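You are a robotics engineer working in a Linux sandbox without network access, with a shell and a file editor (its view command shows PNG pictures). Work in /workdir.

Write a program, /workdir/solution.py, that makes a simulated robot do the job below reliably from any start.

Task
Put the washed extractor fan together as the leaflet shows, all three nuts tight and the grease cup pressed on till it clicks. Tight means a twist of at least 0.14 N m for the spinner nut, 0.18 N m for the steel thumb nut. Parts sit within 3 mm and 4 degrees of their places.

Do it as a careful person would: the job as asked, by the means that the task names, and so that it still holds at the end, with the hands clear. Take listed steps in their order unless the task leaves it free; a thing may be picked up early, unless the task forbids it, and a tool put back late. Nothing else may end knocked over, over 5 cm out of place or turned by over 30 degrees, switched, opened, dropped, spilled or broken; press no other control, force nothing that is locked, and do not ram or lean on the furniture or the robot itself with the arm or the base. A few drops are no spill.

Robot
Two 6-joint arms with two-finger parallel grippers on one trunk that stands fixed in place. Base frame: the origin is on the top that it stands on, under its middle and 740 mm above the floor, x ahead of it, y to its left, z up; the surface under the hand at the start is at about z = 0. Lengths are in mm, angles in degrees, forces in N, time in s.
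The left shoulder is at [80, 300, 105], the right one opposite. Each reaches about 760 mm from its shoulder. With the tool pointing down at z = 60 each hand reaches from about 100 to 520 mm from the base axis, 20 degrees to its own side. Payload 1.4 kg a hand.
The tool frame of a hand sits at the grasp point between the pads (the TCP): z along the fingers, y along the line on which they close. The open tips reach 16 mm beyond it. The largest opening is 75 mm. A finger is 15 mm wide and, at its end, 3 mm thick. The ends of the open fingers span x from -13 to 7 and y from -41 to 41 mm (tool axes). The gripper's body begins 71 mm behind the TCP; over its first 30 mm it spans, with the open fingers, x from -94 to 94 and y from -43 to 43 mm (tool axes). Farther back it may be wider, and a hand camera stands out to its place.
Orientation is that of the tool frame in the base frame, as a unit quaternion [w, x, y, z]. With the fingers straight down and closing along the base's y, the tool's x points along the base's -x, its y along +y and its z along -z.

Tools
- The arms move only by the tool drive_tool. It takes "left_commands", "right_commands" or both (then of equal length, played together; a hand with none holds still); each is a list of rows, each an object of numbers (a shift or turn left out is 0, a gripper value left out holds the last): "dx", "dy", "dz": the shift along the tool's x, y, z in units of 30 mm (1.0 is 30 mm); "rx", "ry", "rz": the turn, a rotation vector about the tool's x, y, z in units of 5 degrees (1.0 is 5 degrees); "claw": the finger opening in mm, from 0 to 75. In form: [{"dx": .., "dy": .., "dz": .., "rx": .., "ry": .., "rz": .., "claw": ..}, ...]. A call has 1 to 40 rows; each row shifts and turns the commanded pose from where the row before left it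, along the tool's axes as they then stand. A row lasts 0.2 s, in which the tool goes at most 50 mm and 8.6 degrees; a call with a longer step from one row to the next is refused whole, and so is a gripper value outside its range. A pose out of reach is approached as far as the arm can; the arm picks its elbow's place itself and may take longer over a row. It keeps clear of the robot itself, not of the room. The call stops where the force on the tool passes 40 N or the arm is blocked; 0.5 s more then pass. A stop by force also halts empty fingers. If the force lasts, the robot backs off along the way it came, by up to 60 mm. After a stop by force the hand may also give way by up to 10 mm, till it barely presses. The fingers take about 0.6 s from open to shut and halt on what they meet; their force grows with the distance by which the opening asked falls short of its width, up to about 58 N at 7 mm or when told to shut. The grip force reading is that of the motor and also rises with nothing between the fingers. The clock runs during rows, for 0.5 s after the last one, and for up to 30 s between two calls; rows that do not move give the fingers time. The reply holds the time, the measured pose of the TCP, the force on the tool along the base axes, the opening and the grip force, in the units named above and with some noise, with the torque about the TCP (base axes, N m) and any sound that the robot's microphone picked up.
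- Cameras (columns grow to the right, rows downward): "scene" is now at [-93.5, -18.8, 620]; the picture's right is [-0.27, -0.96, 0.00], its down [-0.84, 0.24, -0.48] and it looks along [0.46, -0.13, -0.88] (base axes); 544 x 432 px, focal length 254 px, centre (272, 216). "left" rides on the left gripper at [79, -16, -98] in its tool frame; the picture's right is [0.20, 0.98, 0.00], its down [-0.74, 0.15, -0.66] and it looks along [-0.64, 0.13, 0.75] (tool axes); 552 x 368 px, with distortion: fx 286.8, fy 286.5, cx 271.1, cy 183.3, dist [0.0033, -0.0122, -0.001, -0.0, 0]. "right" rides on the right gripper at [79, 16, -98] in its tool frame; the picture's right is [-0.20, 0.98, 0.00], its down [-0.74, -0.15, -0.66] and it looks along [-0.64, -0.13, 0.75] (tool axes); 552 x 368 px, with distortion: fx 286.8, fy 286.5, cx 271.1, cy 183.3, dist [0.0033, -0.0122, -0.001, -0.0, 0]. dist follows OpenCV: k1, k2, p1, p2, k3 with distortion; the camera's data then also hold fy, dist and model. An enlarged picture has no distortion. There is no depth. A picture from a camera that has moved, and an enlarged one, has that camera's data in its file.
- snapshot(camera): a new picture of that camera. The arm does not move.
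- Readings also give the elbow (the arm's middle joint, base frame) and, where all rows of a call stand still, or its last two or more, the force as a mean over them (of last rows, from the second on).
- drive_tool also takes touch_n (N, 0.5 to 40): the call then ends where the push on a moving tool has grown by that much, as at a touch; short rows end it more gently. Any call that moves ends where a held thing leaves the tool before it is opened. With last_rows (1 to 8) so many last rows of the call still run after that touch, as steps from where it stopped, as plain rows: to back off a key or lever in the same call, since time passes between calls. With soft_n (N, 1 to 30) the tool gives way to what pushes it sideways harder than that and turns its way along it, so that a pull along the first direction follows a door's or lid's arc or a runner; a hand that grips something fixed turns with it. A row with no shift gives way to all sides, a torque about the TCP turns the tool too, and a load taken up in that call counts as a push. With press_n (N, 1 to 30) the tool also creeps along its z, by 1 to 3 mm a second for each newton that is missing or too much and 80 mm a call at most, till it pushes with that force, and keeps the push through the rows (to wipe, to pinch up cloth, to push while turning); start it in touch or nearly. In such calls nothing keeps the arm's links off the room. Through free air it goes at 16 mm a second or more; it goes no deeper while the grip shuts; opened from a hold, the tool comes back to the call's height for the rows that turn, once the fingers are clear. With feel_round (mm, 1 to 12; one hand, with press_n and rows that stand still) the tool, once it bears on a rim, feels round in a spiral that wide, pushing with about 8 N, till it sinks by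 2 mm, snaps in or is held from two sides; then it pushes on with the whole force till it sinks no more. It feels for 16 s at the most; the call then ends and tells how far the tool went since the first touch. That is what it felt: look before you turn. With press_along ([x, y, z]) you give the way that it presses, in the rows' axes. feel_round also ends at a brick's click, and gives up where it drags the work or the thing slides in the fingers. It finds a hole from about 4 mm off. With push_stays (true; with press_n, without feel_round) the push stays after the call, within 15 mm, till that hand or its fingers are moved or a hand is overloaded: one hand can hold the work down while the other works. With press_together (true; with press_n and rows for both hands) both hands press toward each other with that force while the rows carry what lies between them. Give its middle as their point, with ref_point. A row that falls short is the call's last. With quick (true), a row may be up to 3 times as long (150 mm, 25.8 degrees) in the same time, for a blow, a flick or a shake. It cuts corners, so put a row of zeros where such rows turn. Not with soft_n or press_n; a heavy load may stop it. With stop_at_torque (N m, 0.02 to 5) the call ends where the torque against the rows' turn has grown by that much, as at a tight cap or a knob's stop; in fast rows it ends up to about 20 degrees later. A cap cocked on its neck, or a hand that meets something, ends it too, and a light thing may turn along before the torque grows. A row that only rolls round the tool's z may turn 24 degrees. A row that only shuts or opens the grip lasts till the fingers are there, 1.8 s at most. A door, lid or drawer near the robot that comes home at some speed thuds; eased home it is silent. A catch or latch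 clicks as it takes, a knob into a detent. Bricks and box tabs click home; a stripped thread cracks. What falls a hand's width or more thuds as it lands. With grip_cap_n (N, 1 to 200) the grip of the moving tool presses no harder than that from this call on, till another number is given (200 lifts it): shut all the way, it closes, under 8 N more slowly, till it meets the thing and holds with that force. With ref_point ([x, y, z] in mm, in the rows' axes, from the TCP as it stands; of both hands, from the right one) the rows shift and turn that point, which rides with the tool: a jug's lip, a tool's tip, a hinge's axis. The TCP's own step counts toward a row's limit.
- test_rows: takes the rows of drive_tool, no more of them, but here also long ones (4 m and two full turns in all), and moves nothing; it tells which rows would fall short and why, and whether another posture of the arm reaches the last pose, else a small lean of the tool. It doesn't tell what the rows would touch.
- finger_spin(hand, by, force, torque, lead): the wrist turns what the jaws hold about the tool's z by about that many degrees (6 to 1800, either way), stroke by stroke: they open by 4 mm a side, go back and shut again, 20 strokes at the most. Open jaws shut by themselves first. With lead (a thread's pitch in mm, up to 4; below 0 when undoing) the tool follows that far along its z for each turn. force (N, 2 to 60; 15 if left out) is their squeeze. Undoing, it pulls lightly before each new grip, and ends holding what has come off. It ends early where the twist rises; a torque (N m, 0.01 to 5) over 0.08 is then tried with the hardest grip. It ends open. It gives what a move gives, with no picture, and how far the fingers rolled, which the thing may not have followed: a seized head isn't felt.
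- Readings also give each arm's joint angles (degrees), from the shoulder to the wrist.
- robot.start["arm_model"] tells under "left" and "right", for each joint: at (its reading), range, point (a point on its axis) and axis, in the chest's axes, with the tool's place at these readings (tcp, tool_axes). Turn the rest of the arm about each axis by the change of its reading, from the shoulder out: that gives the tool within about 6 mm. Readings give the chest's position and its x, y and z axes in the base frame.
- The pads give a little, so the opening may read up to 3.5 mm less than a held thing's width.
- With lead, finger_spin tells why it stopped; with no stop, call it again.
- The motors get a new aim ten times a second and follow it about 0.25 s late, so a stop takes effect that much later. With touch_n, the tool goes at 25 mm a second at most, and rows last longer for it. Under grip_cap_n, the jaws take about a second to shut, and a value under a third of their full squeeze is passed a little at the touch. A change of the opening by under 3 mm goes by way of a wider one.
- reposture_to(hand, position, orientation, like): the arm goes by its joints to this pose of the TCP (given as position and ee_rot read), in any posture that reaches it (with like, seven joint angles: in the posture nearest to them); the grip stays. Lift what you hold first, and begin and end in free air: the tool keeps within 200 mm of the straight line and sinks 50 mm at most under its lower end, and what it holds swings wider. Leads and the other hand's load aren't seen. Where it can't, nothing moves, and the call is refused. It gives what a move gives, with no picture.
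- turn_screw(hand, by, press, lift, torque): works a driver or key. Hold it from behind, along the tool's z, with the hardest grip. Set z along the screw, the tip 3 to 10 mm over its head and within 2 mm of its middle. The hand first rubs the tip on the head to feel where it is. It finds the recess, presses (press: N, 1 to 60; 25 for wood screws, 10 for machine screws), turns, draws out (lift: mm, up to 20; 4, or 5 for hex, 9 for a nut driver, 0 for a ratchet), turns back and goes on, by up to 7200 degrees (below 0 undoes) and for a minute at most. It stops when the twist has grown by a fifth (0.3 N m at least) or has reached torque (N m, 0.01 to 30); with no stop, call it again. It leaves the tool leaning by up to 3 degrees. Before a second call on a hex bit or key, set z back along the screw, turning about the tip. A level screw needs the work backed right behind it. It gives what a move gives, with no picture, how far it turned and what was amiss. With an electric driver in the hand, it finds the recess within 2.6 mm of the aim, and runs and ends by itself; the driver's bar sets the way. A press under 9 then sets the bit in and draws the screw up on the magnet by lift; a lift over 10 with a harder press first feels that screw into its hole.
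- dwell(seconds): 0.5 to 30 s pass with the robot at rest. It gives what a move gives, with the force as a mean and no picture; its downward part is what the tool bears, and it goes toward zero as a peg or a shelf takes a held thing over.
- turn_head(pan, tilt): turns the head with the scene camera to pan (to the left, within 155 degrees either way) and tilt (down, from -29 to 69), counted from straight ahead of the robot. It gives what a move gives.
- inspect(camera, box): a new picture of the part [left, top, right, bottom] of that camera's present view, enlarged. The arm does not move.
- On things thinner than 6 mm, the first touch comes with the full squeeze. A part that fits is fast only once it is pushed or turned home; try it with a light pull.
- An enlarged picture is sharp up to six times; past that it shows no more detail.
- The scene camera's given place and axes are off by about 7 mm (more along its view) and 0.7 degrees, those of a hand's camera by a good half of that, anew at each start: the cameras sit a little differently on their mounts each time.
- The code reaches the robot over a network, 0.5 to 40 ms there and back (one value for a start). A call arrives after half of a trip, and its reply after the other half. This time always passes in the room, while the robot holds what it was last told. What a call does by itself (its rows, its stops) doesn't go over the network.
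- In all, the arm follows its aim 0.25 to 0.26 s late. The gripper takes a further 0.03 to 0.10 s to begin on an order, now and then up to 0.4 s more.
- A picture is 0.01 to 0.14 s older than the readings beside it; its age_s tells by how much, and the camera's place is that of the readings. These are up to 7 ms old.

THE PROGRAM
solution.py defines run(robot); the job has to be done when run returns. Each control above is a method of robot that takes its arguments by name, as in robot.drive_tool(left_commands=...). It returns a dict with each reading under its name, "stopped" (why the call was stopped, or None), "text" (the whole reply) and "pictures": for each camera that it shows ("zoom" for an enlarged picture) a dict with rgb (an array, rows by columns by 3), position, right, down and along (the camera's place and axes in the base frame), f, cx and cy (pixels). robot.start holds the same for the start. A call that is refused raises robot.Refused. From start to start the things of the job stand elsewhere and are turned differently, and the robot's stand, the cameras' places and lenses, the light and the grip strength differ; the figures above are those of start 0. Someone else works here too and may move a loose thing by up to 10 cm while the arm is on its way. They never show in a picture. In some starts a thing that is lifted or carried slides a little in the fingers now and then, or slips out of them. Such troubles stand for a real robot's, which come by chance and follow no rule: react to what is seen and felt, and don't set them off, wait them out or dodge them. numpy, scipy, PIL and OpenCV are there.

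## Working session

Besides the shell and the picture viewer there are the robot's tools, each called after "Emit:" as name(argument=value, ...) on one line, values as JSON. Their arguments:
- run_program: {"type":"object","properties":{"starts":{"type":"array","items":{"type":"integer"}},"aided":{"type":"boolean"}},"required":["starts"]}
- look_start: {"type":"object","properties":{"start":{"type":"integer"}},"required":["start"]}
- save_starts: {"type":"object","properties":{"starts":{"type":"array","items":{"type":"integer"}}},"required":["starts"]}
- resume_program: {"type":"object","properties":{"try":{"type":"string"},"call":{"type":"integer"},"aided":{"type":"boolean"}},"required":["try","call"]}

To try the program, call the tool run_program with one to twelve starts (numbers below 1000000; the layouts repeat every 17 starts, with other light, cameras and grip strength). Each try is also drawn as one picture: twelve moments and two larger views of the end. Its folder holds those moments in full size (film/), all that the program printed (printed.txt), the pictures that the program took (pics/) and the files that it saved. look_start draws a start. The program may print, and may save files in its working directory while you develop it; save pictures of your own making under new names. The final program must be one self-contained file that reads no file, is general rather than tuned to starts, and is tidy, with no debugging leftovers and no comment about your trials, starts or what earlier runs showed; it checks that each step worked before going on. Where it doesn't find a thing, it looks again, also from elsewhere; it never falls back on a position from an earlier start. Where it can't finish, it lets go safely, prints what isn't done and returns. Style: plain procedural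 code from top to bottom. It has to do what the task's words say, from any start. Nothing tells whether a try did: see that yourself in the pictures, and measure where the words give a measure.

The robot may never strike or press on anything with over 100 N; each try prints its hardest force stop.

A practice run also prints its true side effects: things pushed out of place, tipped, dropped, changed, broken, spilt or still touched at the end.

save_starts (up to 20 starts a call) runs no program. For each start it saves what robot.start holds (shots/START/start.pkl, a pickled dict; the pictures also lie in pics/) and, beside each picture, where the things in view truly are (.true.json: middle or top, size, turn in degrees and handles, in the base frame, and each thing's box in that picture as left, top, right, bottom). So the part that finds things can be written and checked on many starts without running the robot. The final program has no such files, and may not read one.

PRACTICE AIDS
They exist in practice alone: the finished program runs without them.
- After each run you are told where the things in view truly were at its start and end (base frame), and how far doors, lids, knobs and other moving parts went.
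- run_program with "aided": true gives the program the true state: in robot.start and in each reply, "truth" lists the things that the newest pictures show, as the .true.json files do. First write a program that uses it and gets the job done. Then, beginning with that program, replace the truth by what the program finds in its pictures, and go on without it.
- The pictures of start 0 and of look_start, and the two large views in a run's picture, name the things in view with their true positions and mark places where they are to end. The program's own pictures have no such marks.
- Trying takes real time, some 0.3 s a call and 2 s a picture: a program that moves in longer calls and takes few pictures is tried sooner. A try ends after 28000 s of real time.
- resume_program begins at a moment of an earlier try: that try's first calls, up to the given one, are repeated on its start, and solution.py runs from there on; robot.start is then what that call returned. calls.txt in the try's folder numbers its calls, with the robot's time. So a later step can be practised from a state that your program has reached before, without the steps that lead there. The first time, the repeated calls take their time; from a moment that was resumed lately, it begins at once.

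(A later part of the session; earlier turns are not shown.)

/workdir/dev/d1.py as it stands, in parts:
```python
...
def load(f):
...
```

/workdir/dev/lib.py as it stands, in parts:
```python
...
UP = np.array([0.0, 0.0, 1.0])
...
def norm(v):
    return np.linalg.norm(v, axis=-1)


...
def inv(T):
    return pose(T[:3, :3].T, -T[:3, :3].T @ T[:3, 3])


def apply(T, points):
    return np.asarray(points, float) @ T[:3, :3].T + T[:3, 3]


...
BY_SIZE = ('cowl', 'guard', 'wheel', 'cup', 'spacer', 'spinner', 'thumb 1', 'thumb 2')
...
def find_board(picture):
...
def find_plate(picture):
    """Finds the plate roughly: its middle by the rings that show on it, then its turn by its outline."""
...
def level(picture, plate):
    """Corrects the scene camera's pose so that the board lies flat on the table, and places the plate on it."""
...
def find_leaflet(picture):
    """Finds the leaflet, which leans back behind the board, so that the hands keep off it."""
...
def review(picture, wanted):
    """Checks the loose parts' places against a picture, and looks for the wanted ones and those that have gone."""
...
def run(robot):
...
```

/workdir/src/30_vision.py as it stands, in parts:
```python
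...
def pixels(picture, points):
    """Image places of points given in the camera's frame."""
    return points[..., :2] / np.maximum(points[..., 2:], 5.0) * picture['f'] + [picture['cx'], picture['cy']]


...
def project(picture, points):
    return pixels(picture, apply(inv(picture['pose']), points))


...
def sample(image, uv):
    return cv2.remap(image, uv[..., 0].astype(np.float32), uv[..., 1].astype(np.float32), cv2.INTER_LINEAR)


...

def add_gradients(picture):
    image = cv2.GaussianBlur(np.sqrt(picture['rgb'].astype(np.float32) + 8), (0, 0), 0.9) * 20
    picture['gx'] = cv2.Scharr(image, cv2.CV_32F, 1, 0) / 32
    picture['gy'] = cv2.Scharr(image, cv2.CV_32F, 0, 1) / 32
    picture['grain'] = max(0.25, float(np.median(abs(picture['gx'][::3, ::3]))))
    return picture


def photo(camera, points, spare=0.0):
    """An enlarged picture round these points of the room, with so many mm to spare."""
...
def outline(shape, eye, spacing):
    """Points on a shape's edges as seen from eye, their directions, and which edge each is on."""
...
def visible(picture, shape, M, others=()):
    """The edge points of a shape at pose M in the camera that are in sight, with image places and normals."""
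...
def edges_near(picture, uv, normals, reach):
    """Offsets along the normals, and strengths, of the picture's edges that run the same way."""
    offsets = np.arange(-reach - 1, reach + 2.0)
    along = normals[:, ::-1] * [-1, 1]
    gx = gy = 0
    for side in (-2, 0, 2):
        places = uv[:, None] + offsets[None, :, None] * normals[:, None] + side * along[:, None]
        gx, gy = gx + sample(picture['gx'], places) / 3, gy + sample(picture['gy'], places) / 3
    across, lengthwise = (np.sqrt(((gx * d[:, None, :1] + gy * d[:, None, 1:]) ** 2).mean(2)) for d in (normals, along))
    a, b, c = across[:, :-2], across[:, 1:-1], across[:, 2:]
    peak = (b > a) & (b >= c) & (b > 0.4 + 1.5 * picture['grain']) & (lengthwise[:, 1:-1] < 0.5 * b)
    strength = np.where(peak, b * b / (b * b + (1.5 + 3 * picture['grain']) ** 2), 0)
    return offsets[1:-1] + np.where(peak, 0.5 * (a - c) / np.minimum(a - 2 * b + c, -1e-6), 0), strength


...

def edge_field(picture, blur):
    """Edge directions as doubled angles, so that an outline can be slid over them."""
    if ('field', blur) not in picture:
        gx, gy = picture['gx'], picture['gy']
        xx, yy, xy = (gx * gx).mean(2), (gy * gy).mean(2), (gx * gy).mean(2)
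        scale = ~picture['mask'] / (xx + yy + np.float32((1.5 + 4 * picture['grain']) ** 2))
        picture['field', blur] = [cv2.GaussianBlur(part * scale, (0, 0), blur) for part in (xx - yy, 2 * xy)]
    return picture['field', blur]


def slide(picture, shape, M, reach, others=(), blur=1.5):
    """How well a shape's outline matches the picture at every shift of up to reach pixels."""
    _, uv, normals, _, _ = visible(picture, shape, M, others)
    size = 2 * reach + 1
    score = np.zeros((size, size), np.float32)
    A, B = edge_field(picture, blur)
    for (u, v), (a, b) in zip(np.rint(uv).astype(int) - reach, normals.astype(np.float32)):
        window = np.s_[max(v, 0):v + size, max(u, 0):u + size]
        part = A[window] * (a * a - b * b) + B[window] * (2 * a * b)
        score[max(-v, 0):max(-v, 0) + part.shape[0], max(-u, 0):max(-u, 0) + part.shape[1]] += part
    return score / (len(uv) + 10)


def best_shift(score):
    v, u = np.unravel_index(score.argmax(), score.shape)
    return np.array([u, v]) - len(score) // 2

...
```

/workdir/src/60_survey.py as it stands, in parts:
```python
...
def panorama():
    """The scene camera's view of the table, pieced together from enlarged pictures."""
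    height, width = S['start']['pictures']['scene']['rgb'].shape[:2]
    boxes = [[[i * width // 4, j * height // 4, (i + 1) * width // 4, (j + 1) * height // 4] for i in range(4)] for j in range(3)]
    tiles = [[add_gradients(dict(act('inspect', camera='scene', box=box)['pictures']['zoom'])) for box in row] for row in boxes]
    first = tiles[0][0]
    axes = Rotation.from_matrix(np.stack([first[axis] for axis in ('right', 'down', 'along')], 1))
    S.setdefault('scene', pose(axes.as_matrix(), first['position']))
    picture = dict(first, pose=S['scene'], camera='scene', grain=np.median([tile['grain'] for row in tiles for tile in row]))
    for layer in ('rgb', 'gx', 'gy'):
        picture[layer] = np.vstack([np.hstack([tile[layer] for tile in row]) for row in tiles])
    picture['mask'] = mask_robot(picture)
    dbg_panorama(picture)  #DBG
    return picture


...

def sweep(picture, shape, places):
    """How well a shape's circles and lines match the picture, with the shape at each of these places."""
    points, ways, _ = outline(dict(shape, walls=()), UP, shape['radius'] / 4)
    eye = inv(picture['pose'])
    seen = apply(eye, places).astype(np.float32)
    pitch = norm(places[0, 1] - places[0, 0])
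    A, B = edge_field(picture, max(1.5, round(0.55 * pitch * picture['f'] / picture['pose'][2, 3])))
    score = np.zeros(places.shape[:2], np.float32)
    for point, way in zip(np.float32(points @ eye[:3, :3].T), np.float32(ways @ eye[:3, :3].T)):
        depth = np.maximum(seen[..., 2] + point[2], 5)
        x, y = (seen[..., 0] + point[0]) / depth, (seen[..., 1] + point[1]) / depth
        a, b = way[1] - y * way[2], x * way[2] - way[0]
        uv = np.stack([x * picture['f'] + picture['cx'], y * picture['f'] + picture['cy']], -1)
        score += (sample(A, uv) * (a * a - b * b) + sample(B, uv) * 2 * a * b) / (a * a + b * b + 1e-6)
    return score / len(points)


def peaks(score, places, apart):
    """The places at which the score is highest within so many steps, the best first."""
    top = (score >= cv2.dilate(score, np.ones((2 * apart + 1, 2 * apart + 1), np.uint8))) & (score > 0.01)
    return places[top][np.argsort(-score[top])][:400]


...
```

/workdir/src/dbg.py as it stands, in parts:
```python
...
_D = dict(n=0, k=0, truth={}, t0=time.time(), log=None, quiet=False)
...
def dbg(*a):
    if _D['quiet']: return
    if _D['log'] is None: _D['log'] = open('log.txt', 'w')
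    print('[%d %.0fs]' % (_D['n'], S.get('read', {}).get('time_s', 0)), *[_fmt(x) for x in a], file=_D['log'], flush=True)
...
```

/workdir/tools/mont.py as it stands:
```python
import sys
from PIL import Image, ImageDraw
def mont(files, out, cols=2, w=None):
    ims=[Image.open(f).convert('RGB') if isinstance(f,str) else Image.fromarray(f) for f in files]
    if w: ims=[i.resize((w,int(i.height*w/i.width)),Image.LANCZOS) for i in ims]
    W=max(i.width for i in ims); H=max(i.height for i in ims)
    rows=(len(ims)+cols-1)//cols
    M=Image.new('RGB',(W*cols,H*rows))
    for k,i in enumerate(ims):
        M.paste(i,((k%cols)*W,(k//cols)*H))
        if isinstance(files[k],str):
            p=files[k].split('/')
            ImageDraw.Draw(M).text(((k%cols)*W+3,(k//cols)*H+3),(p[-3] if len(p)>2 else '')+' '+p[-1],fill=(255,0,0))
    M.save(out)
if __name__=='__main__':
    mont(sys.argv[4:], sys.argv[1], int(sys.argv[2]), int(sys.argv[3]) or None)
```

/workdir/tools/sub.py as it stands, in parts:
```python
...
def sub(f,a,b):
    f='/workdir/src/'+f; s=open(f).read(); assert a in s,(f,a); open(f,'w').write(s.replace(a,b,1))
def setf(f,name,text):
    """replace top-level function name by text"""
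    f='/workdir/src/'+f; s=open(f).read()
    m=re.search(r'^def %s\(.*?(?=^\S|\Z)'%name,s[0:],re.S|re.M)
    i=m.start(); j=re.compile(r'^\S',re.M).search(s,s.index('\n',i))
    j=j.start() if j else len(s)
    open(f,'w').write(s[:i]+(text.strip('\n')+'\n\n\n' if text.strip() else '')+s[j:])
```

```bash
cd /workdir/src; cat 80_fit.py 90_run.py dbg.py x_full.py x_short.py build.sh; cat ../tools/sub.py ../tools/sum.sh
```

```text
# ---------------------------------------------------------------- fitting the parts

NUTS = ('spinner', 'thumb')
PITCH = 1.0
TIGHT = 0.5  # N m, well over what the nuts must have, since the joints' friction shows in the reading


def on_seat(hand, name):
    """The pose of a part, held or not, in the frame of its seat."""
    return inv(seat_of(name)) @ (tool_now(hand) @ S['grip'][hand] if S['held'][hand] == name else S['at'][name])


def measure(hand, name, reach=3.0):
    """Fits the tool, and a part that is held over the plate or sits on it, to the views of two cameras."""
    if plate_has_moved():
        raise RuntimeError('the plate has moved')
    held, plate, tool, pad = S['held'][hand] == name, S['at']['plate'], tool_now(hand), shift(z=10)
    part = seat_of(name) @ on_seat(hand, name)
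    near = np.vstack([apply(part, hull(name)), apply(seat_of(name) @ shift(z=max(0, ENTRY[kind(name)] - 20)), hull(name))])
    pictures = [photo(hand, near, 12), photo(hand, apply(plate, hull('plate')), 10), photo('scene', near, 30)]
    tool_at = lambda x: tool @ step(x[:6])
    part_at = lambda x: tool_at(x) @ pad @ step(x[6:]) @ inv(tool @ pad) @ part if held else part @ step(x[6:])
    layers, others = [], []
    for p in pictures:
        eye = (lambda x: inv(S['scene'])) if p['camera'] == 'scene' else (lambda x: inv(tool_at(x) @ S['mount'][hand]))
        layers += [(p, shape_of(name), lambda x, eye=eye: eye(x) @ part_at(x)), (p, SHAPES['plate'], lambda x, eye=eye: eye(x) @ plate)]
        others += scenery(p, ['plate', name])
    spread = [1.5, 0.5, 1.5, 2, 3, 2] if held else [1.5, 1.5, 3, 2, 2, 2]
    x, marks = align(layers + others, [1.2, 1.2, 1.2, 0.25, 0.25, 0.25, *spread], reach, rounds=9)
    dbg('measure', name, x, [m[:2] for m in marks[:6]]); dbg_draw('measure' + name, layers + others, x)  #DBG
    if sum(found * share for found, share, _ in marks[0:6:2]) <= 0.5 * sum(share for _, share, _ in marks[0:6:2]):
        raise RuntimeError('the %s is not where it should be' % name)
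    S['errors'][hand][6:9] += apply(tool_at(x), FINGER_TIP) - apply(tool, FINGER_TIP)
    if held:
        S['grip'][hand] = inv(tool_now(hand)) @ part_at(x)
    else:
        S['at'][name] = part_at(x)
    dbg_state(hand, name)  #DBG


def offer(hand, name):
    """Brings the held part over its seat; gives the pose, in the plate's frame, in which it is to go on."""
    for _ in range(2):
        easy, tool = best_offer(hand, name, S['grip'][hand])
        if easy < 0:
            raise RuntimeError('the %s cannot be fitted as it is held' % name)
        before = S['grip'][hand]
        travel(hand, joints_for(hand, raised(hand, tool, ENTRY[kind(name)] + 24)))
        check_hold(hand)
        if norm(turn_of(inv(before) @ S['grip'][hand])) < 3:
            break
    return inv(S['at']['plate']) @ tool @ before


def put_on(hand, name):
    """Lines the held part up over its seat and lowers it as far as it goes by itself."""
    entry, stop, seat = ENTRY[kind(name)], STOP.get(kind(name), 0.0), offer(hand, name)
    over = lambda rise, x=0, y=0: S['at']['plate'] @ shift(x, y, rise) @ seat @ inv(S['grip'][hand])
    holes = lambda: apply(S['grip'][hand], [(x, 0, 0) for x in POSTS] if name == 'guard' else [(0, 0, 0)])
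    height = lambda: on_seat(hand, name)[2, 3]
    glide(hand, over(entry + 10), 6)
    measure(hand, name, 5)
    if name == 'cowl':
        settle(hand, over(entry + 8), holes(), 2)
        glide(hand, over(16), 5)
        entry = 5
    for x, y, _ in [(0, 0, 0), (0, 0, 0), *ring(1.3, 0, 5)]:
        glide(hand, over(entry + 5), 4)
        settle(hand, over(entry + 4), holes(), 1.2)
        measure(hand, name)
        settle(hand, over(entry + 2.2, x, y), holes(), 0.45)
        dbg_state(hand, name)  #DBG
        dip(hand, height() - max(entry - 5, stop))
        dbg_state(hand, name)  #DBG
        glide(hand, over(max(entry - 8, stop - 1)), 2)
        dbg_state(hand, name)  #DBG
        if height() < max(entry - 8, stop) + 3.5:
            lower_till_it_rests(hand, over(stop), 4)
            dbg_state(hand, name)  #DBG
            if height() < stop + 2:
                return
    raise RuntimeError('the %s does not go on' % name)


def nut_hold(name, grip, turn, rise):
    return seat_of(name) @ pose(rz(turn), (0, 0, rise)) @ inv(grip)


def widest_stroke(name, rise):
    """The hand and hold that can turn a nut farthest, and the turns at which that stroke begins and ends."""
    best = (0,)
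    for rank, hand in enumerate(nearest_hands(seat_of(name)[:3, 3])):
        for lean in range(0, 36, 5):
            grip = shift(z=1) @ grasp_of(name, lean)
            good = [ease(hand, nut_hold(name, grip, turn, 0), name, 6, rise) > 0 for turn in range(0, 360, 5)]
            for first in range(72):
                count = next((k for k in range(41) if not good[(first + k) % 72]), 41)
                if count > 6 and count * (1 - lean / 120) * 0.8 ** rank > best[0]:
                    best = (count * (1 - lean / 120) * 0.8 ** rank, hand, grip, 5 * (first + count - 1), 5 * first)
    if not best[0]:
        raise RuntimeError('there is no room to turn the %s' % name)
    return best[1:]


def twist_of(hand):
    return S['read'][hand + '_wrist_torque'][2]


def swing_round(hand, name, T, turn, rise=0.0, **options):
    """Carries the tool from pose T round a nut's axis."""
    seat = seat_of(name)
    way = [joints_for(hand, seat @ pose(rz(t * turn), (0, 0, t * rise)) @ inv(seat) @ T)
           for t in np.linspace(0, 1, int(abs(turn) / 5) + 2)[1:]]
    return follow(hand, way, **options)


def tighten(hand, name, room):
    """Turns the gripped nut on by small steps, feeling the twist; True once it bears the full twist and stands still."""
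    first, turn, slack = tool_now(hand), 0.0, 0
    while turn < room and slack < 5:
        before, borne = tool_now(hand), twist_of(hand) > TIGHT
        turn += float(np.clip((TIGHT + 0.15 - twist_of(hand)) / 0.16, 0.7, 3.5))
        ran = follow(hand, [joints_for(hand, seat_of(name) @ pose(rz(-turn)) @ inv(seat_of(name)) @ first)], rest=2, stop_at_torque=1.0)
        turned = -turn_of(tool_now(hand) @ inv(before))[2]
        dbg('   tighten', turn, turned, twist_of(hand), S['read'][hand + '_wrist_force'], opening(hand))  #DBG
        if not ran:
            break
        if borne and twist_of(hand) > TIGHT and turned < 0.8:
            return True
        slack = slack + 1 if twist_of(hand) < 0.1 else 0
    return False


def screw_down(name):
    """Turns a nut that sits on its thread down, stroke by stroke with a light grip, and tightens it."""
    hand, grip, start, end = widest_stroke(name, STOP[kind(name)] + 1)
    dbg('strokes', hand, start, end, tilt_of(grip, -UP))  #DBG
    half_way = (start + end) / 2
    turn_now = lambda: half_way + wrap(heading((inv(seat_of(name)) @ tool_now(hand) @ grip)[:3, 0]) - half_way)
    travel(hand, joints_for(hand, raised(hand, nut_hold(name, grip, half_way, 0), 34)), claw=wide_for(name, 8))
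    measure(hand, name, 5)
    rise = float(np.clip(on_seat(hand, name)[2, 3], 0, STOP[kind(name)] + 1))
    glide(hand, nut_hold(name, grip, half_way, rise), 5)
    stiff, drift = False, np.zeros(3)
    for stroke in range(int((rise / PITCH + 2) * 360 / (start - end)) + 3):
        goal = nut_hold(name, grip, start, rise)
        swing_back = [joints_for(hand, shift(*-drift * t) @ nut_hold(name, grip, turn_now() * (1 - t) + start * t, rise + 8 * t * (1 - t)))
                      for t in np.linspace(0, 1, 30)[1:]]
        follow(hand, swing_back, spin=16)
        drift = np.clip(drift + 0.6 * (apply(tool_now(hand), FINGER_TIP) - apply(goal, FINGER_TIP)), -4, 4)
        settle(hand, goal, within=1.2, tries=3)
        last_turn = stiff or rise < 0.2
        set_claw(hand, 0, 200 if last_turn else 15)
        if not grips(hand, name):
            raise RuntimeError('the fingers missed the %s' % name)
        tight = last_turn and tighten(hand, name, start - end)
        if not tight:
            if last_turn:
                set_claw(hand, 0, 15)
            before = turn_now()
            sink = min(PITCH * (before - end) / 360, rise)
            ran = swing_round(hand, name, tool_now(hand), end - before, -sink, spin=10, push=1.5 if stroke < 3 else 0.5, stop_at_torque=0.3)
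            stiff, rise = not ran or twist_of(hand) > 0.17, max(rise - PITCH * (before - turn_now()) / 360, 0)
        dbg('stroke', stroke, rise, turn_now(), stiff, apply(inv(nut_hold(name, grip, turn_now(), rise) @ grip) @ tool_now(hand) @ grip, [0, 0, 0]), S['read'][hand + '_wrist_force'], twist_of(hand), opening(hand), drift)  #DBG
        lean_on(hand, 0, stop_at_torque=5)
        set_claw(hand, wide_for(name, 7))
        if tight:
            S['at'][name] = seat_of(name)
            lift(hand, 28)
            return hand
    raise RuntimeError('the %s does not get tight' % name)


def press_home(hand):
    """Presses the held cup down, harder and harder, till it clicks."""
    for force in range(6, 37, 3):
        if S['clicked']:
            return
        lean_on(hand, strain(hand, S['q'][hand], middle('cup', S['grip'][hand]), -force), pace=4, rest=2)
        dbg('press', force); dbg_state(hand, 'cup')  #DBG
    if not S['clicked']:
        raise RuntimeError('the cup does not click')


def sits(hand, name, rise=0.0):
    """Whether a part is seen on its seat, or at most so far over it."""
    measure(hand, name, 5)
    T = on_seat(hand, name)
    return norm([T[0, 3], T[1, 3], max(T[2, 3] - rise, 0)]) < 2.5 and tilt_of(T) < 3.5 + rise / 2


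def fetch(name):
    """Gets a part into a hand that can fit it and gives that hand, or None if the part has slid into its place already."""
    for count in range(6):
        place, plans = locate(name), [(0, None, None)]
        for rank, hand in enumerate(nearest_hands(seat_of(name)[:3, 3])):
            if tilt_of(place) < 15 and plans[-1][0] < 2.4:
                easy, tool = plan_grasp(hand, name, place)
                plans.append((easy * 0.85 ** (rank + failures(hand, place)), hand, tool))
        easy, hand, tool = max(plans, key=lambda plan: plan[0])
        dbg('plan', name, hand, easy, tool)  #DBG
        if hand and name != 'cup' and norm(on_seat(hand, name)[:3, 3]) < 15:
            travel(hand, joints_for(hand, raised(hand, tool, 45)), claw=75)
            if sits(hand, name, STOP.get(kind(name), 0.0)):
                return None
        elif easy < (1.9 if count < 2 else 0.01) and move_nearer(name, 1.3 * easy):
            continue
        if not hand:
            break
        pick(hand, name, tool)
        return hand
    raise RuntimeError('no hand can take the %s' % name)


def fit(name):
    """Puts a part in its place and makes it fast."""
    if name not in S['fitted']:
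        hand = next((hand for hand in SIDE if S['held'][hand] == name), None) or fetch(name)
        dbg_save('fetched ' + name)  #DBG
        if hand:
            put_on(hand, name)
            dbg_save('on ' + name)  #DBG
            if name == 'cup':
                press_home(hand)
            let_go(hand, tool_now(hand) @ S['grip'][hand])
            if not sits(hand, name, STOP[kind(name)] if kind(name) in NUTS else 0.0) and not S['clicked']:
                raise RuntimeError('the %s does not sit right' % name)
        S['fitted'].append(name)
        dbg_save('placed ' + name)  #DBG
    if kind(name) in NUTS and not sits(screw_down(name), name):
        raise RuntimeError('the %s is tight but not down' % name)
    dbg_save('done ' + name)  #DBG


# ---------------------------------------------------------------- the whole job

ORDER = ('spacer', 'wheel', 'spinner', 'cowl', 'guard', 'thumb 1', 'thumb 2', 'cup')


def begin(robot):
    S.clear()
    S.update({'robot': robot, 'start': robot.start, 'chance': np.random.default_rng(0), 'hands': [],
              'q': {}, 'play': {}, 'aim': dict.fromkeys(SIDE), 'parked': dict.fromkeys(SIDE, False),
              'errors': {hand: np.zeros(18) for hand in SIDE}, 'mount': dict(CAMERA_MOUNT),
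              'at': {}, 'held': dict.fromkeys(SIDE), 'grip': {}, 'fitted': [], 'clicked': False,
              'scene view': {}, 'hand view': {}, 'not there': [], 'failed grasps': []})
    take_readings(robot.start)


def look_round():
    """Takes the arms out of the way and finds the board, the plate, the leaflet and the parts."""
    for hand in SIDE:
        if not S['parked'][hand]:
            lift(hand, 130, 25)
            follow(hand, [READY, PARKED[hand]], 40)
            S['parked'][hand] = True
    if 'plate' not in S['at']:
        act('turn_head', pan=float(S['chance'].uniform(-15, 15)) if 'scene' in S else 0.0, tilt=60)
        S.pop('scene', None)
    survey(*ORDER)


def back_off(hand, keep):
    """Gets a hand clear after a mishap. A part that is still well held is kept, or else put down."""
    name = S['held'][hand]
    if name and (not grips(hand, name) or S['clicked']):
        place = seat_of(name) @ on_seat(hand, name)
        if norm(on_seat(hand, name)[:2, 3]) < 8:
            S['at'][name] = seat_of(name) @ pose(rz(heading((inv(seat_of(name)) @ place)[:3, 0])), (0, 0, STOP.get(kind(name), 0)))
        S['fitted'] += [name] * S['clicked']
        name = S['held'][hand] = None
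    lean_on(hand, 0, pace=8)
    if not name:
        set_claw(hand, max(opening(hand), 4) + 10)
        return lift(hand, 35)
    x, y, rise = on_seat(hand, name)[:3, 3]
    lift(hand, max(15, (ENTRY[kind(name)] + 24 - rise) * (np.hypot(x, y) < 25)))
    if not keep:
        put_down(hand, free_spots(name, hand, tool_now(hand)[:3, 3]))


def recover(keep):
    for hand in SIDE:
        for _ in range(0 if S['parked'][hand] or 'plate' not in S['at'] else 3):
            try:
                back_off(hand, keep)
                break
            except RuntimeError as trouble:
                print('While backing off: %s.' % trouble)
                dbg('TROUBLE backing off', trouble)  #DBG


def persist(tries, action, *arguments):
    """Does a step, and again after each mishap; tells whether it came off."""
    for attempt in range(tries):
        try:
            action(*arguments)
            return True
        except (RuntimeError, ValueError) as trouble:
            print('Mishap: %s.' % trouble)
            dbg_trouble(trouble)  #DBG
            recover(keep=attempt % 2 == 0 and attempt < tries - 1)
    return False


def run(robot):
    begin(robot)
    to_do = list(ORDER)
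    if persist(4, look_round):
        for hand in SIDE:
            persist(3, calibrate, hand)
        dbg_save('calibrated')  #DBG
        while to_do and S['hands'] and persist(10, fit, to_do[0]):
            print('Fitted: %s.' % to_do.pop(0))
        for hand in SIDE:
            persist(3, park, hand)
    print('Not done: %s.' % ', '.join(to_do) if to_do else 'The fan is put together.')


import pickle, time, os
np.set_printoptions(precision=2, suppress=True, linewidth=220)
_D = dict(n=0, k=0, truth={}, t0=time.time(), log=None, quiet=False)
def _fmt(a):
    if isinstance(a, (float, np.floating)): return '%.2f' % a
    if isinstance(a, (list, tuple)): return '(' + ' '.join(_fmt(b) for b in a) + ')'
    if isinstance(a, np.ndarray) and a.shape == (4, 4): return 'P%s z%s h%.1f' % (a[:3, 3], a[:3, 2].round(3).tolist(), heading(a[:3, 0]))
    return str(a)
def dbg(*a):
    if _D['quiet']: return
    if _D['log'] is None: _D['log'] = open('log.txt', 'w')
    print('[%d %.0fs]' % (_D['n'], S.get('read', {}).get('time_s', 0)), *[_fmt(x) for x in a], file=_D['log'], flush=True)
def dbg_call(name, arguments, reply):
    _D['n'] += 1
    if reply.get('truth'): _D['last_truth'] = reply['truth']
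    known = ('time_s', 'left_', 'right_', 'chest', 'head pan', 'left joints', 'right joints')
    extra = [l for l in reply['text'].split('\n') if not l.startswith(known)]
    if name not in ('inspect', 'snapshot') and (extra or reply['stopped']) and not (name == 'test_rows' and 'short' not in reply['text']):
        dbg('   !', name, reply['stopped'], extra)
def dbg_truth(word):
    return [(t['centre'], t['yaw'], t['tilt']) for t in _D.get('last_truth', []) if {'thumb': 'steel'}.get(kind(word), word) in t['name']]
def dbg_image(layers, x):
    ims = []
    poses = [l[2](x) for l in layers]
    for p in {id(l[0]): l[0] for l in layers}.values():
        im = p['rgb'].copy(); im[p['mask']] = im[p['mask']] * 0.7 + np.array([60, 0, 0])
        for i, (pic, shape, place) in enumerate(layers):
            if pic is not p or ('circles' not in shape and 'lines' not in shape): continue
            others = [(o[1], N) for j, (o, N) in enumerate(zip(layers, poses)) if j != i and o[0] is p]
            for u, v in np.rint(visible(p, shape, poses[i], others)[1]).astype(int):
                im[v, u] = (0, 255, 0) if shape is not SHAPES['plate'] else (255, 0, 255)
        ims.append(im)
    H = max(i.shape[0] for i in ims)
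    return np.hstack([np.pad(i, ((0, H - i.shape[0]), (0, 0), (0, 0))) for i in ims[:3]])
def dbg_draw(tag, layers, x):
    if _D['quiet']: return
    os.makedirs('dbg', exist_ok=True); _D['k'] += 1
    cv2.imwrite('dbg/%04d_%d_%s.jpg' % (_D['n'], _D['k'], tag.replace(' ', '')), dbg_image(layers, x)[..., ::-1], [cv2.IMWRITE_JPEG_QUALITY, 93, cv2.IMWRITE_JPEG_SAMPLING_FACTOR, cv2.IMWRITE_JPEG_SAMPLING_FACTOR_444])
def dbg_save(tag):
    os.makedirs('state', exist_ok=True)
    dbg('SAVE', tag, 'real %.0f' % (time.time() - _D['t0']))
    pickle.dump(({k: v for k, v in S.items() if k not in ('robot',)} | {'scene view': {}, 'hand view': {}}, _D['n']), open('state/%d.pkl' % _D['n'], 'wb'))
def dbg_load(robot, path):
    s, n = pickle.load(open(path, 'rb')); S.update(s); S['robot'] = robot; _D['n'] = n
    take_readings(robot.start)


def dbg_panorama(picture):
    if _D.get('pano'): return
    _D['pano'] = 1
    p = dict(picture); p['rgb'] = cv2.imencode('.png', p['rgb'])[1]; p['mask'] = cv2.imencode('.png', p['mask'].astype(np.uint8))[1]
    pickle.dump((p, S['start'].get('truth'), _D.get('last_truth')), open('pano.pkl', 'wb'))
def dbg_show(tag, picture, name, T):
    dbg_draw(tag, [(picture, shape_of(name), seen_at(picture, T))] + scenery(picture, [name]), None)
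def dbg_state(hand, name):
    r = S['read']
    dbg('   at', on_seat(hand, name), 'F', np.array(r[hand + '_wrist_force']), 'M', np.array(r[hand + '_wrist_torque']), 'w', opening(hand), 'T', dbg_truth(name), dbg_truth('plate'))
import traceback
def dbg_trouble(e):
    tb = traceback.extract_tb(e.__traceback__)
    dbg('TROUBLE', repr(e), ' > '.join('%s:%d' % (f.name, f.lineno) for f in tb[1:]))
    _D['troubles'] = _D.get('troubles', 0) + 1
    try:
        ims = [S['robot'].snapshot(camera=c)['pictures'][c]['rgb'][:368] for c in ['scene'] + [h for h in SIDE if not S['parked'][h]]]
        _D['n'] += len(ims)
        os.makedirs('dbg', exist_ok=True); cv2.imwrite('dbg/%04d_trouble.jpg' % _D['n'], np.hstack(ims)[..., ::-1])
    except Exception as x: dbg('no picture', x)
    dbg_save('trouble')
    if _D['troubles'] >= _D.get('max_troubles', 8): raise KeyError('too many troubles')
_run = run
def run(robot):
    try: _run(robot)
    except Exception:
        dbg('CRASH', traceback.format_exc()); print('CRASH')
    dbg('END real %.0f' % (time.time() - _D['t0']))
ORDER_ALL = ORDER
_fit = fit
def fit(name):
    if name == 'spinner': raise KeyError('stop here')
    _fit(name)
_D['max_troubles'] = 4
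#!/bin/bash
# build.sh [final | extra files...]
cd /workdir/src
if [ "$1" = final ]; then cat [0-9]*.py | grep -v '#DBG' > ../solution.py
else cat [0-9]*.py dbg.py > ../dev/lib.py; cat [0-9]*.py dbg.py "$@" > ../solution.py; fi
python3 -m py_compile ../solution.py && wc -l ../solution.py; date
import re
def sub(f,a,b):
    f='/workdir/src/'+f; s=open(f).read(); assert a in s,(f,a); open(f,'w').write(s.replace(a,b,1))
def setf(f,name,text):
    """replace top-level function name by text"""
    f='/workdir/src/'+f; s=open(f).read()
    m=re.search(r'^def %s\(.*?(?=^\S|\Z)'%name,s[0:],re.S|re.M)
    i=m.start(); j=re.compile(r'^\S',re.M).search(s,s.index('\n',i))
    j=j.start() if j else len(s)
    open(f,'w').write(s[:i]+(text.strip('\n')+'\n\n\n' if text.strip() else '')+s[j:])
#!/bin/bash
cd /workdir/runs
for d in $1*; do echo "== $d $(grep -c 'SAVE done' $d/log.txt)/8 $(grep END $d/log.txt)"; grep -e TROUBLE -e CRASH -e '^[A-Za-z]*Error' $d/log.txt | sed 's/RuntimeError//; s/:[0-9]* >/ >/g' | cut -c1-${2:-200}; done
```

```bash
cd /workdir/runs; for d in 019_*; do echo "$d: $(ls $d | tr '\n' ' ') $(tail -1 $d/log.txt 2>/dev/null | cut -c1-120)"; done; ls -la 019_start1; cat ../dev/devtools.py; cat ../dev/d4.py
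```

```text
019_start1: dbg log.txt pano.pkl pics printed.txt solution.py  [20 16s] found cup P[420.38 285.57   8.39] z[-0.009, -0.008, 1.0] h-0.0 (((427.00 274.00 24.00) 91.00 0))
019_start10: dbg log.txt pano.pkl pics printed.txt solution.py  [20 16s]   try guard [340. 180.  14.] (0.17 0.83 -0.42 P[325.35 176.47  21.6 ] z[0.033, 0.006, 0.999] h28.8)
019_start11: dbg log.txt pano.pkl pics printed.txt solution.py  [20 15s]   try wheel [228. 358.  20.] (0.93 0.98 0.57 P[225.53 355.5    8.36] z[-0.002, 0.0, 1.0] h56.5)
019_start14: dbg log.txt pano.pkl pics printed.txt solution.py  [20 16s]   try guard [512. 192.  14.] (0.28 0.14 -0.04 P[501.99 190.62   7.09] z[0.06, -0.004, 0.998] h29.0)
019_start15: dbg log.txt pano.pkl pics printed.txt solution.py  [20 15s]   try guard [ 392. -272.   14.] (0.95 1.00 1.31 P[ 389.4  -270.71   10.32] z[-0.003, 0.002, 1.0] h107.9)
019_start16: dbg log.txt pano.pkl pics printed.txt solution.py  [20 15s] found guard P[ 402.62 -147.52    9.63] z[0.001, -0.001, 1.0] h90.5 (((396.00 -157.00 18.00) -90.00 0))
019_start2: dbg log.txt pano.pkl pics printed.txt solution.py  [20 16s]   try wheel [214. -54.  20.] (0.17 1.00 -0.28 P[212.36 -58.61   8.27] z[0.007, -0.005, 1.0] h32.5)
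019_start3: dbg log.txt pano.pkl pics printed.txt solution.py  [20 15s] found wheel P[211.61 335.99   8.73] z[0.007, -0.008, 1.0] h8.5 (((226.00 335.00 24.00) 81.00 0))
019_start30: calls.txt dbg film film.png log.txt pano.pkl pics printed.txt solution.py state  [847 2073s] END real 3132
019_start5: dbg log.txt pano.pkl pics printed.txt solution.py  [20 15s]   try wheel [422. 208.  20.] (0.29 0.96 -0.16 P[410.08 202.13  21.53] z[-0.02, 0.07, 0.997] h42.0)
019_start6: dbg log.txt pano.pkl pics printed.txt solution.py  [20 15s]   try guard [264.   8.  14.] (0.15 1.00 -0.56 P[262.15  10.95   7.73] z[-0.034, 0.023, 0.999] h155.9)
019_start7: dbg log.txt pano.pkl pics printed.txt solution.py  [20 15s]   try guard [ 444. -264.   14.] (0.91 1.00 1.23 P[ 440.86 -264.57    9.34] z[0.0, 0.0, 1.0] h100.9)
total 69452
drwxr-xr-x  5 agent agent     4096 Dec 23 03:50 .
drwxr-xr-x 56 agent agent     4096 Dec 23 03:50 ..
drwxr-xr-x  2 agent agent     4096 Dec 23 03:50 .link
drwxr-xr-x  2 agent agent     4096 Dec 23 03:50 dbg
-rw-r--r--  1 agent agent     3004 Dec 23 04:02 log.txt
-rw-r--r--  1 agent agent 70991892 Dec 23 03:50 pano.pkl
drwxr-xr-x  2 agent agent     4096 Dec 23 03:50 pics
-rw-r--r--  1 agent agent        0 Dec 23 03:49 printed.txt
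-rw-r--r--  1 agent agent    91377 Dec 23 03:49 solution.py
import sys, glob, json, re; sys.path.insert(0,'../tools')
from lib import *
import lib
from mont import mont
lib._D['quiet']=True
def state(run,n):
    s,_=pickle.load(open('../runs/%s/state/%d.pkl'%(run,n),'rb')); S.clear(); S.update(s)
def zoom_of(run,call,camera):
    calls=[int(l.split()[0]) for l in open('../runs/%s/calls.txt'%run) if 'inspect' in l]
    files=sorted(glob.glob('../runs/%s/pics/*_zoom.png'%run),key=lambda f:int(re.findall(r'(\d+)_zoom',f)[0]))
    f=files[calls.index(call)-len(calls)]; j=json.load(open(f[:-3]+'json'))
    p=dict(rgb=cv2.imread(f)[...,::-1].copy(),f=j['f'],cx=j['cx'],cy=j['cy'],pose=camera_now(camera),camera=camera)
    p['mask']=mask_robot(p); return add_gradients(p)
def profile(views,rs,zs):
    H=np.zeros((len(zs),len(rs)))
    for p,T in views:
        A,B=edge_field(p,0.6)
        for i,z in enumerate(zs):
            c=ring(1,0,240); P=c[None]*np.array(rs)[:,None,None]+[0,0,z]
            uv=project(p,apply(T,P)); t=unit(project(p,apply(T,P+0.1*c[:,[1,0,2]]*[-1,1,0]))-uv); a,b=t[...,1],-t[...,0]
            H[i]+=(sample(A,uv)*(a*a-b*b)+sample(B,uv)*2*a*b).mean(1)
    return H/len(views)
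def heat(H,rs,zs,k=4):
    im=cv2.applyColorMap(np.clip(H/H.max()*255,0,255).astype(np.uint8)[::-1],cv2.COLORMAP_INFERNO)[...,::-1]
    im=cv2.resize(im,None,fx=k,fy=k,interpolation=cv2.INTER_NEAREST).copy()
    for i,r in enumerate(rs):
        if abs(r/2-round(r/2))<1e-3: cv2.putText(im,'|%d'%round(r),(i*k,im.shape[0]-4),0,0.35,(0,255,0))
    for i,z in enumerate(zs[::-1]):
        if abs(z/2-round(z/2))<1e-3: cv2.putText(im,'_%d'%round(z),(0,i*k+2),0,0.35,(0,255,0))
    return im
def last_state(run,tag):
    n=[int(l[1:].split()[0]) for l in open('../runs/%s/log.txt'%run) if 'SAVE '+tag in l][0]
    state(run,n); S.setdefault('failed grasps',[]); return n
from d1 import *
for f in [f for a in sys.argv[1:] if a[0]!='-' for f in sorted(glob.glob('../runs/%s/pano.pkl'%a))]:
    p,truth=load(f)
    find_board(p); level(p,find_plate(p)); find_leaflet(p)
    d=S['at']['plate'][:3,3]-[u for u in truth if 'plate' in u['name']][0]['centre']; d[2]=0
    rec=[]
    lib.dbg=lambda *a: rec.append(a) if a[0]=='  try' else None
    review(p,BY_SIZE)
    out=[]
    for n in BY_SIZE:
        tr=[];fa=[]
        for _,m,pt,fit in rec:
            if m!=n: continue
            e=min([norm((np.array(u['centre'])+d-middle(n,fit[3]))[:2]) for u in truth if words[kind(n)] in u['name']])
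            (tr if e<16 else fa).append(fit)
        g=lambda L: '%d/%d/t%d'%(100*max(L,key=lambda f:f[2])[2],100*max(L,key=lambda f:f[2])[0],tilt_of(max(L,key=lambda f:f[2])[3])) if L else '-'
        out.append('%s %s|%s'%(n[:3],g(tr),g(fa)))
    print(f.split('/')[2][9:],'  '.join(out),flush=True)
```

View /workdir/runs/019_start30/dbg/0140_trouble.jpg

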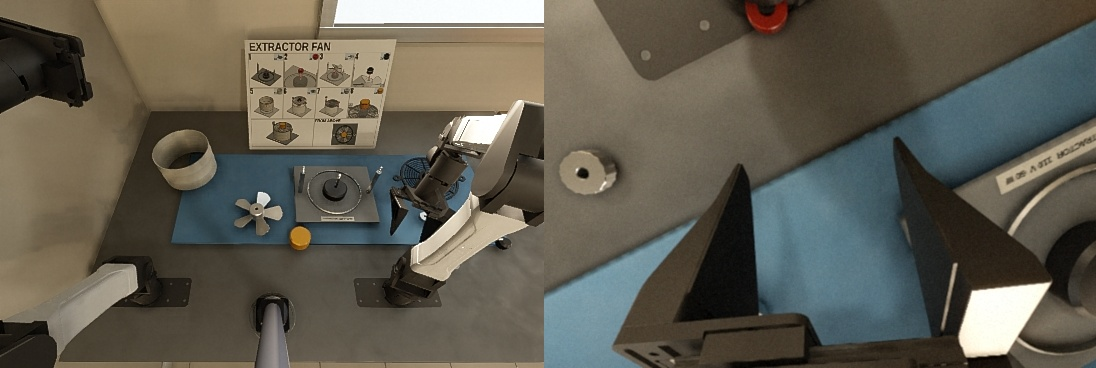

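```bash
cd /workdir/dev; cat d1.py; cat > p1.py <<'E'
from d1 import *
import resource, cProfile, pstats
f='../runs/019_start10/pano.pkl'
p,truth=load(f)
print('rss',resource.getrusage(0).ru_maxrss/1024)
def go():
    t=time.process_time(); w=time.time()
    find_board(p); print('board',time.process_time()-t)
    pl=find_plate(p); print('plate',time.process_time()-t)
    level(p,pl); print('level',time.process_time()-t)
    find_leaflet(p); print('leaflet',time.process_time()-t)
    review(p,BY_SIZE); print('review',time.process_time()-t)
    review(p,BY_SIZE); print('review2',time.process_time()-t, time.time()-w)
cProfile.run('go()','/tmp/prof')
print('rss',resource.getrusage(0).ru_maxrss/1024, [k for k in p if isinstance(k,tuple)])
pstats.Stats('/tmp/prof').sort_stats('tottime').print_stats(18)
E
python3 p1.py 2>&1 | cut -c1-170
```

```text
from devtools import *
import lib, time
words=dict(plate='plate', spacer='spacer', wheel='wheel', cowl='cowl', guard='guard', spinner='spinner', thumb='steel', cup='cup', board='board', leaflet='leaflet')
verbose='-v' in sys.argv
if verbose: lib.dbg=lambda *a: print(*[lib._fmt(x) for x in a])
def load(f):
    p,t0,t1=pickle.load(open(f,'rb'))[:3]
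    S.clear(); S.update(q=dict(PARKED),play={h:0 for h in SIDE},errors={h:np.zeros(18) for h in SIDE},mount=dict(CAMERA_MOUNT),at={},held={h:None for h in SIDE},fitted=[],read={'left_grip_width':75,'right_grip_width':75},scene=p['pose'])
    p['rgb']=cv2.imdecode(p['rgb'],1)
    H,W=p['rgb'].shape[:2]
    tiles=[[add_gradients(dict(rgb=p['rgb'][j*H//3:(j+1)*H//3,i*W//4:(i+1)*W//4])) for i in range(4)] for j in range(3)]
    for k in ('gx','gy'): p[k]=np.vstack([np.hstack([t[k] for t in r]) for r in tiles])
    p['grain']=np.median([t['grain'] for r in tiles for t in r])
    p['mask']=mask_robot(p)
    truth=list(t1 or [])+[t for t in (t0 or []) if all(norm(np.subtract(t['centre'],u['centre']))>5 for u in (t1 or []))]
    lib._D['last_truth']=truth
    lib.photo=lambda *a: dict(p)
    return p,truth
if __name__=='__main__':
  for f in [f for a in sys.argv[1:] if a[0]!='-' for f in sorted(glob.glob('../runs/%s/pano.pkl'%a))]:
    p,truth=load(f); t=time.time()
    find_board(p); level(p,find_plate(p)); find_leaflet(p); t1=time.time()-t
    review(p,BY_SIZE); t2=time.time()-t
    out=[]
    for n in ('plate','leaflet')+BY_SIZE:
        if n not in S['at']: out.append('%s:MISSING'%n); continue
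        T=S['at'][n]; c=middle(n,T) if n!='leaflet' else T[:3,3]+96*unit(T[:3,1]*[1,1,0])
        d=min((np.array(u['centre'])-c for u in truth if words[kind(n)] in u['name']),key=norm,default=np.zeros(3))
        fit=match(p,n,c,3,T) if n in BY_SIZE else (0,0)
        out.append('%s(%d,%d t%d %d)'%(n[:3],d[0],d[1],tilt_of(T),fit[0]*100))
    print(f.split('/')[2],'%.0f %.0fs'%(t1,t2),' '.join(out),flush=True)
rss 292.24609375
board 0.6830465239999999
plate 9.740098668
level 10.570744943
leaflet 13.133332028
Traceback (most recent call last):
  File "/workdir/dev/p1.py", line 14, in <module>
    cProfile.run('go()','/tmp/prof')
    ~~~~~~~~~~~~^^^^^^^^^^^^^^^^^^^^
  File "<string>", line 1, in <module>
  File "/workdir/dev/p1.py", line 12, in go
    review(p,BY_SIZE); print('review',time.process_time()-t)
    ~~~~~~^^^^^^^^^^^
  File "/workdir/dev/lib.py", line 1216, in review
    T = search(picture, name)
  File "/workdir/dev/lib.py", line 1200, in search
    return max([fit for fit in fits if sure(picture, name, fit)], key=lambda fit: fit[2] - 0.2 * doubts(fit[3]), default=[None])[-1]
           ~~~^^^^^^^^^^^^^^^^^^^^^^^^^^^^^^^^^^^^^^^^^^^^^^^^^^^^^^^^^^^^^^^^^^^^^^^^^^^^^^^^^^^^^^^^^^^^^^^^^^^^^^^^^^^^^^^^^^
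  File "/workdir/dev/lib.py", line 1200, in <lambda>
    return max([fit for fit in fits if sure(picture, name, fit)], key=lambda fit: fit[2] - 0.2 * doubts(fit[3]), default=[None])[-1]
                                                                                                 ~~~~~~^^^^^^^^
  File "/workdir/dev/lib.py", line 1199, in <lambda>
    doubts = lambda T: sum(norm(T[:3, 3] - point) < 15 for point in S['not there'])
                                                                    ~^^^^^^^^^^^^^
KeyError: 'not there'
```

```bash
cd /workdir/dev; sed -i "s/scene=p\['pose'\])/scene=p['pose']); S.update({'not there':[],'hand view':{},'scene view':{},'failed grasps':[],'hands':['left','right']})/" d1.py; python3 p1.py 2>&1 | cut -c1-170
```

```text
rss 292.4296875
board 0.4785041400000001
plate 10.593030904999999
level 11.273111634
leaflet 13.213208310999999
review 58.253507307999996
review2 58.747666054999996 55.24700045585632
rss 378.06640625 [('field', 3), ('field', 6), ('field', 4), ('field', 1.5), ('field', 2)]
Wed Dec 23 04:46:41 2026    /tmp/prof

         9576720 function calls in 55.247 seconds

   Ordered by: internal time
   List reduced from 229 to 18 due to restriction <18>

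   ncalls  tottime  percall  cumtime  percall filename:lineno(function)
    10414   11.329    0.001   11.329    0.001 {remap}
     1805    9.387    0.005   17.827    0.010 /workdir/dev/lib.py:503(slide)
       16    9.356    0.585   24.472    1.530 /workdir/dev/lib.py:1079(sweep)
    60749    2.489    0.000    2.489    0.000 {method 'astype' of 'numpy.ndarray' objects}
   150411    1.937    0.000    1.937    0.000 {method 'reduce' of 'numpy.ufunc' objects}
     3177    1.652    0.001    5.803    0.002 /workdir/dev/lib.py:386(outline)
    15056    1.572    0.000    3.306    0.000 /workdir/dev/lib.py:406(hidden)
      166    1.118    0.007   10.581    0.064 /workdir/dev/lib.py:452(align)
    60128    1.028    0.000    1.028    0.000 /workdir/dev/lib.py:417(<genexpr>)
  4050706    0.926    0.000    0.926    0.000 {built-in method builtins.max}
     1356    0.823    0.001    2.679    0.002 /workdir/dev/lib.py:437(edges_near)
     3161    0.810    0.000   11.307    0.004 /workdir/dev/lib.py:421(visible)
    35974    0.587    0.000    0.606    0.000 /workdir/dev/lib.py:92(apply)
    61668    0.480    0.000    0.972    0.000 /workdir/dev/lib.py:88(inv)
     1821    0.440    0.000    1.675    0.001 /workdir/dev/lib.py:493(edge_field)
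```

```bash
cd /workdir/dev; cp -r ../src src_bak2; python3 d4.py '019_start1*' > /tmp/before.txt; cat > e.py <<'E'
from sub import *
setf('30_vision.py','add_gradients','''
def add_gradients(picture):
    """Adds each colour's gradients, in hundredths, and the strength of the grain."""
    image = cv2.GaussianBlur(np.sqrt(picture['rgb'].astype(np.float32) + 8), (0, 0), 0.9) * 2000
    picture['gx'] = np.int16(cv2.Scharr(image, cv2.CV_32F, 1, 0) / 32)
    picture['gy'] = np.int16(cv2.Scharr(image, cv2.CV_32F, 0, 1) / 32)
    picture['grain'] = max(0.25, float(np.median(abs(picture['gx'][::3, ::3]))) / 100)
    return picture
''')
sub('30_vision.py',"gx, gy = gx + sample(picture['gx'], places) / 3, gy + sample(picture['gy'], places) / 3",
 "gx, gy = gx + sample(picture['gx'], places) / np.float32(300), gy + sample(picture['gy'], places) / np.float32(300)")
setf('30_vision.py','edge_field','''
def edge_field(picture, blur):
    """Edge directions as doubled angles, in thousandths, so that an outline can be slid over them."""
    if 'edges' not in picture:
        xx, yy, xy = (np.einsum('ijk,ijk->ij', picture[a], picture[b], dtype=np.float32)
                      for a, b in (('gx', 'gx'), ('gy', 'gy'), ('gx', 'gy')))
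        scale = ~picture['mask'] / (xx + yy + np.float32(3 * (150 + 400 * picture['grain']) ** 2)) * 1000
        picture['edges'] = cv2.merge([np.int16((xx - yy) * scale), np.int16(2 * xy * scale)])
    if picture.get('blur') != blur:
        picture['blur'], picture['field'] = blur, cv2.GaussianBlur(picture['edges'], (0, 0), blur)
    return picture['field']
''')
setf('30_vision.py','slide','''
def slide(picture, shape, M, reach, others=(), blur=1.5):
    """How well a shape's outline matches the picture at every shift of up to reach pixels."""
    _, uv, normals, _, _ = visible(picture, shape, M, others)
    if not len(uv):
        return np.zeros((1, 1))
    uv, (a, b), field = np.rint(uv).astype(int), normals.T, edge_field(picture, blur)
    doubled = np.stack([a * a - b * b, 2 * a * b], 1) / (1000 * (len(uv) + 10))
    if not reach:
        return np.sum(field[uv[:, 1], uv[:, 0]] * doubled, keepdims=True)
    low, size = uv.min(0), np.ptp(uv, 0) + 1
    stencil = np.zeros((size[1], size[0], 2), np.float32)
    np.add.at(stencil, (uv[:, 1] - low[1], uv[:, 0] - low[0]), doubled)
    window = cv2.warpAffine(field, np.c_[np.eye(2), reach - low], size + 2 * reach, flags=cv2.INTER_NEAREST)
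    return cv2.matchTemplate(np.float32(window), stencil, cv2.TM_CCORR)
''')
setf('60_survey.py','sweep','''
def sweep(picture, shape, places):
    """How well a shape's circles and lines match the picture, with the shape at each of these places."""
    points, ways, _ = outline(dict(shape, walls=()), UP, shape['radius'] / 4)
    eye, f = inv(picture['pose']), float(picture['f'])
    field = edge_field(picture, max(1.5, round(0.55 * norm(places[0, 1] - places[0, 0]) * f / picture['pose'][2, 3])))
    size = np.array(field.shape[1::-1])
    inside = (abs(project(picture, places) - size / 2) < 0.55 * size).all(-1)
    X, Y, Z = np.float32(apply(eye, places[inside]).T, order='C')
    score, total = np.zeros(places.shape[:2], np.float32), 0
    field = cv2.copyMakeBorder(field, 1, 1, 1, 1, cv2.BORDER_CONSTANT).reshape(-1, 2)
    for point, way in zip(np.float32(points @ eye[:3, :3].T), np.float32(ways @ eye[:3, :3].T)):
        depth = np.maximum(Z + point[2], 5)
        x, y = (X + point[0]) / depth, (Y + point[1]) / depth
        a, b = way[1] - y * way[2], x * way[2] - way[0]
        u = np.int32(np.clip(x * f + float(picture['cx'] + 1.5), 0, size[0].item() + 1))
        v = np.int32(np.clip(y * f + float(picture['cy'] + 1.5), 0, size[1].item() + 1))
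        A, B = field.take(v * (size[0].item() + 2) + u, 0).T
        total += (A * (a * a - b * b) + B * (2 * a * b)) / (a * a + b * b + 1e-6)
    score[inside] = total / (1000 * len(points))
    return score
''')
sub('60_survey.py',"picture[layer] = np.vstack([np.hstack([tile[layer] for tile in row]) for row in tiles])","picture[layer] = np.vstack([np.hstack([tile.pop(layer) for tile in row]) for row in tiles])")
sub('dbg.py',"p = dict(picture); p['rgb']","p = {k: v for k, v in picture.items() if k not in ('gx', 'gy')}; p['rgb']")
sub('dbg.py',"dbg('SAVE', tag, 'real %.0f' % (time.time() - _D['t0']))","dbg('SAVE', tag, 'real %.0f cpu %.0f rss %.0f' % (time.time() - _D['t0'], time.process_time(), __import__('resource').getrusage(0).ru_maxrss / 1024))")
E
PYTHONPATH=../tools python3 e.py; ../src/build.sh x_full.py; python3 p1.py 2>&1 | cut -c1-150; python3 d4.py '019_start1*' > /tmp/after.txt; paste -d'\n' /tmp/before.txt /tmp/after.txt
```

```text
1920 ../solution.py
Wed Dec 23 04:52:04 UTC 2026
rss 225.25390625
board 1.0248355029999998
Traceback (most recent call last):
  File "/workdir/dev/p1.py", line 14, in <module>
    cProfile.run('go()','/tmp/prof')
    ~~~~~~~~~~~~^^^^^^^^^^^^^^^^^^^^
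  File "<string>", line 1, in <module>
  File "/workdir/dev/p1.py", line 9, in go
    pl=find_plate(p); print('plate',time.process_time()-t)
  File "/workdir/dev/lib.py", line 1135, in find_plate
    for place, yaw in itertools.product(peaks(sweep(picture, rings, places), places, 8)[:4], range(0, 360, 3)):
                                              ~~~~~^^^^^^^^^^^^^^^^^^^^^^^^
  File "/workdir/dev/lib.py", line 1092, in sweep
    X, Y, Z = np.float32(apply(eye, places[inside]).T, order='C')
              ~~~~~~~~~~^^^^^^^^^^^^^^^^^^^^^^^^^^^^^^^^^^^^^^^^^
TypeError: function takes at most 1 argument (2 given)
1 cow 58/94/t0|-5/41/t4  gua 136/96/t0|-46/14/t4  whe 52/92/t0|-4/39/t2  cup 89/93/t0|-13/34/t0  spa 89/91/t0|-  spi 93/93/t1|19/59/t172  thu 75/86/t0|-5/39/t1  thu 70/86/t0|-5/39/t1

10 cow 57/94/t0|-10/37/t2  gua 136/94/t0|-22/18/t1  whe 57/95/t0|-1/42/t3  cup 89/94/t1|14/44/t82  spa 95/96/t0|-  spi 82/89/t0|4/47/t1  thu 81/86/t0|30/91/t42  thu 79/90/t0|30/91/t42

11 cow 60/97/t3|-11/35/t5  gua 131/95/t0|-46/15/t2  whe 57/93/t0|0/48/t1  cup 79/89/t0|-13/35/t0  spa 92/91/t0|-7/37/t0  spi 66/93/t25|5/43/t91  thu 73/86/t0|14/64/t45  thu 66/80/t0|45/91/t45

14 cow 61/94/t5|-5/41/t4  gua 121/94/t0|-2/27/t2  whe 67/90/t0|-19/27/t1  cup 87/94/t0|16/49/t94  spa 81/89/t0|-  spi 69/86/t0|8/54/t4  thu 67/92/t0|-8/26/t0  thu 59/90/t1|-8/26/t0

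15 cow 68/97/t4|-4/32/t1  gua 131/94/t0|-40/20/t1  whe 63/92/t0|-17/25/t2  cup 80/90/t0|-5/36/t0  spa 82/91/t0|-  spi 88/97/t1|21/57/t89  thu 86/97/t46|22/75/t92  thu 67/84/t45|22/75/t92

16 cow 61/95/t0|-6/44/t7  gua 133/92/t0|-42/18/t1  whe 55/91/t0|-18/22/t3  cup 85/90/t0|-8/36/t1  spa 84/91/t0|-  spi 88/89/t0|4/41/t89  thu 70/88/t1|18/63/t92  thu 61/77/t0|18/63/t92
Traceback (most recent call last):
  File "/workdir/dev/d4.py", line 4, in <module>
    find_board(p); level(p,find_plate(p)); find_leaflet(p)
                           ~~~~~~~~~~^^^
  File "/workdir/dev/lib.py", line 1135, in find_plate
    for place, yaw in itertools.product(peaks(sweep(picture, rings, places), places, 8)[:4], range(0, 360, 3)):
                                              ~~~~~^^^^^^^^^^^^^^^^^^^^^^^^
  File "/workdir/dev/lib.py", line 1092, in sweep
    X, Y, Z = np.float32(apply(eye, places[inside]).T, order='C')
              ~~~~~~~~~~^^^^^^^^^^^^^^^^^^^^^^^^^^^^^^^^^^^^^^^^^
TypeError: function takes at most 1 argument (2 given)
```

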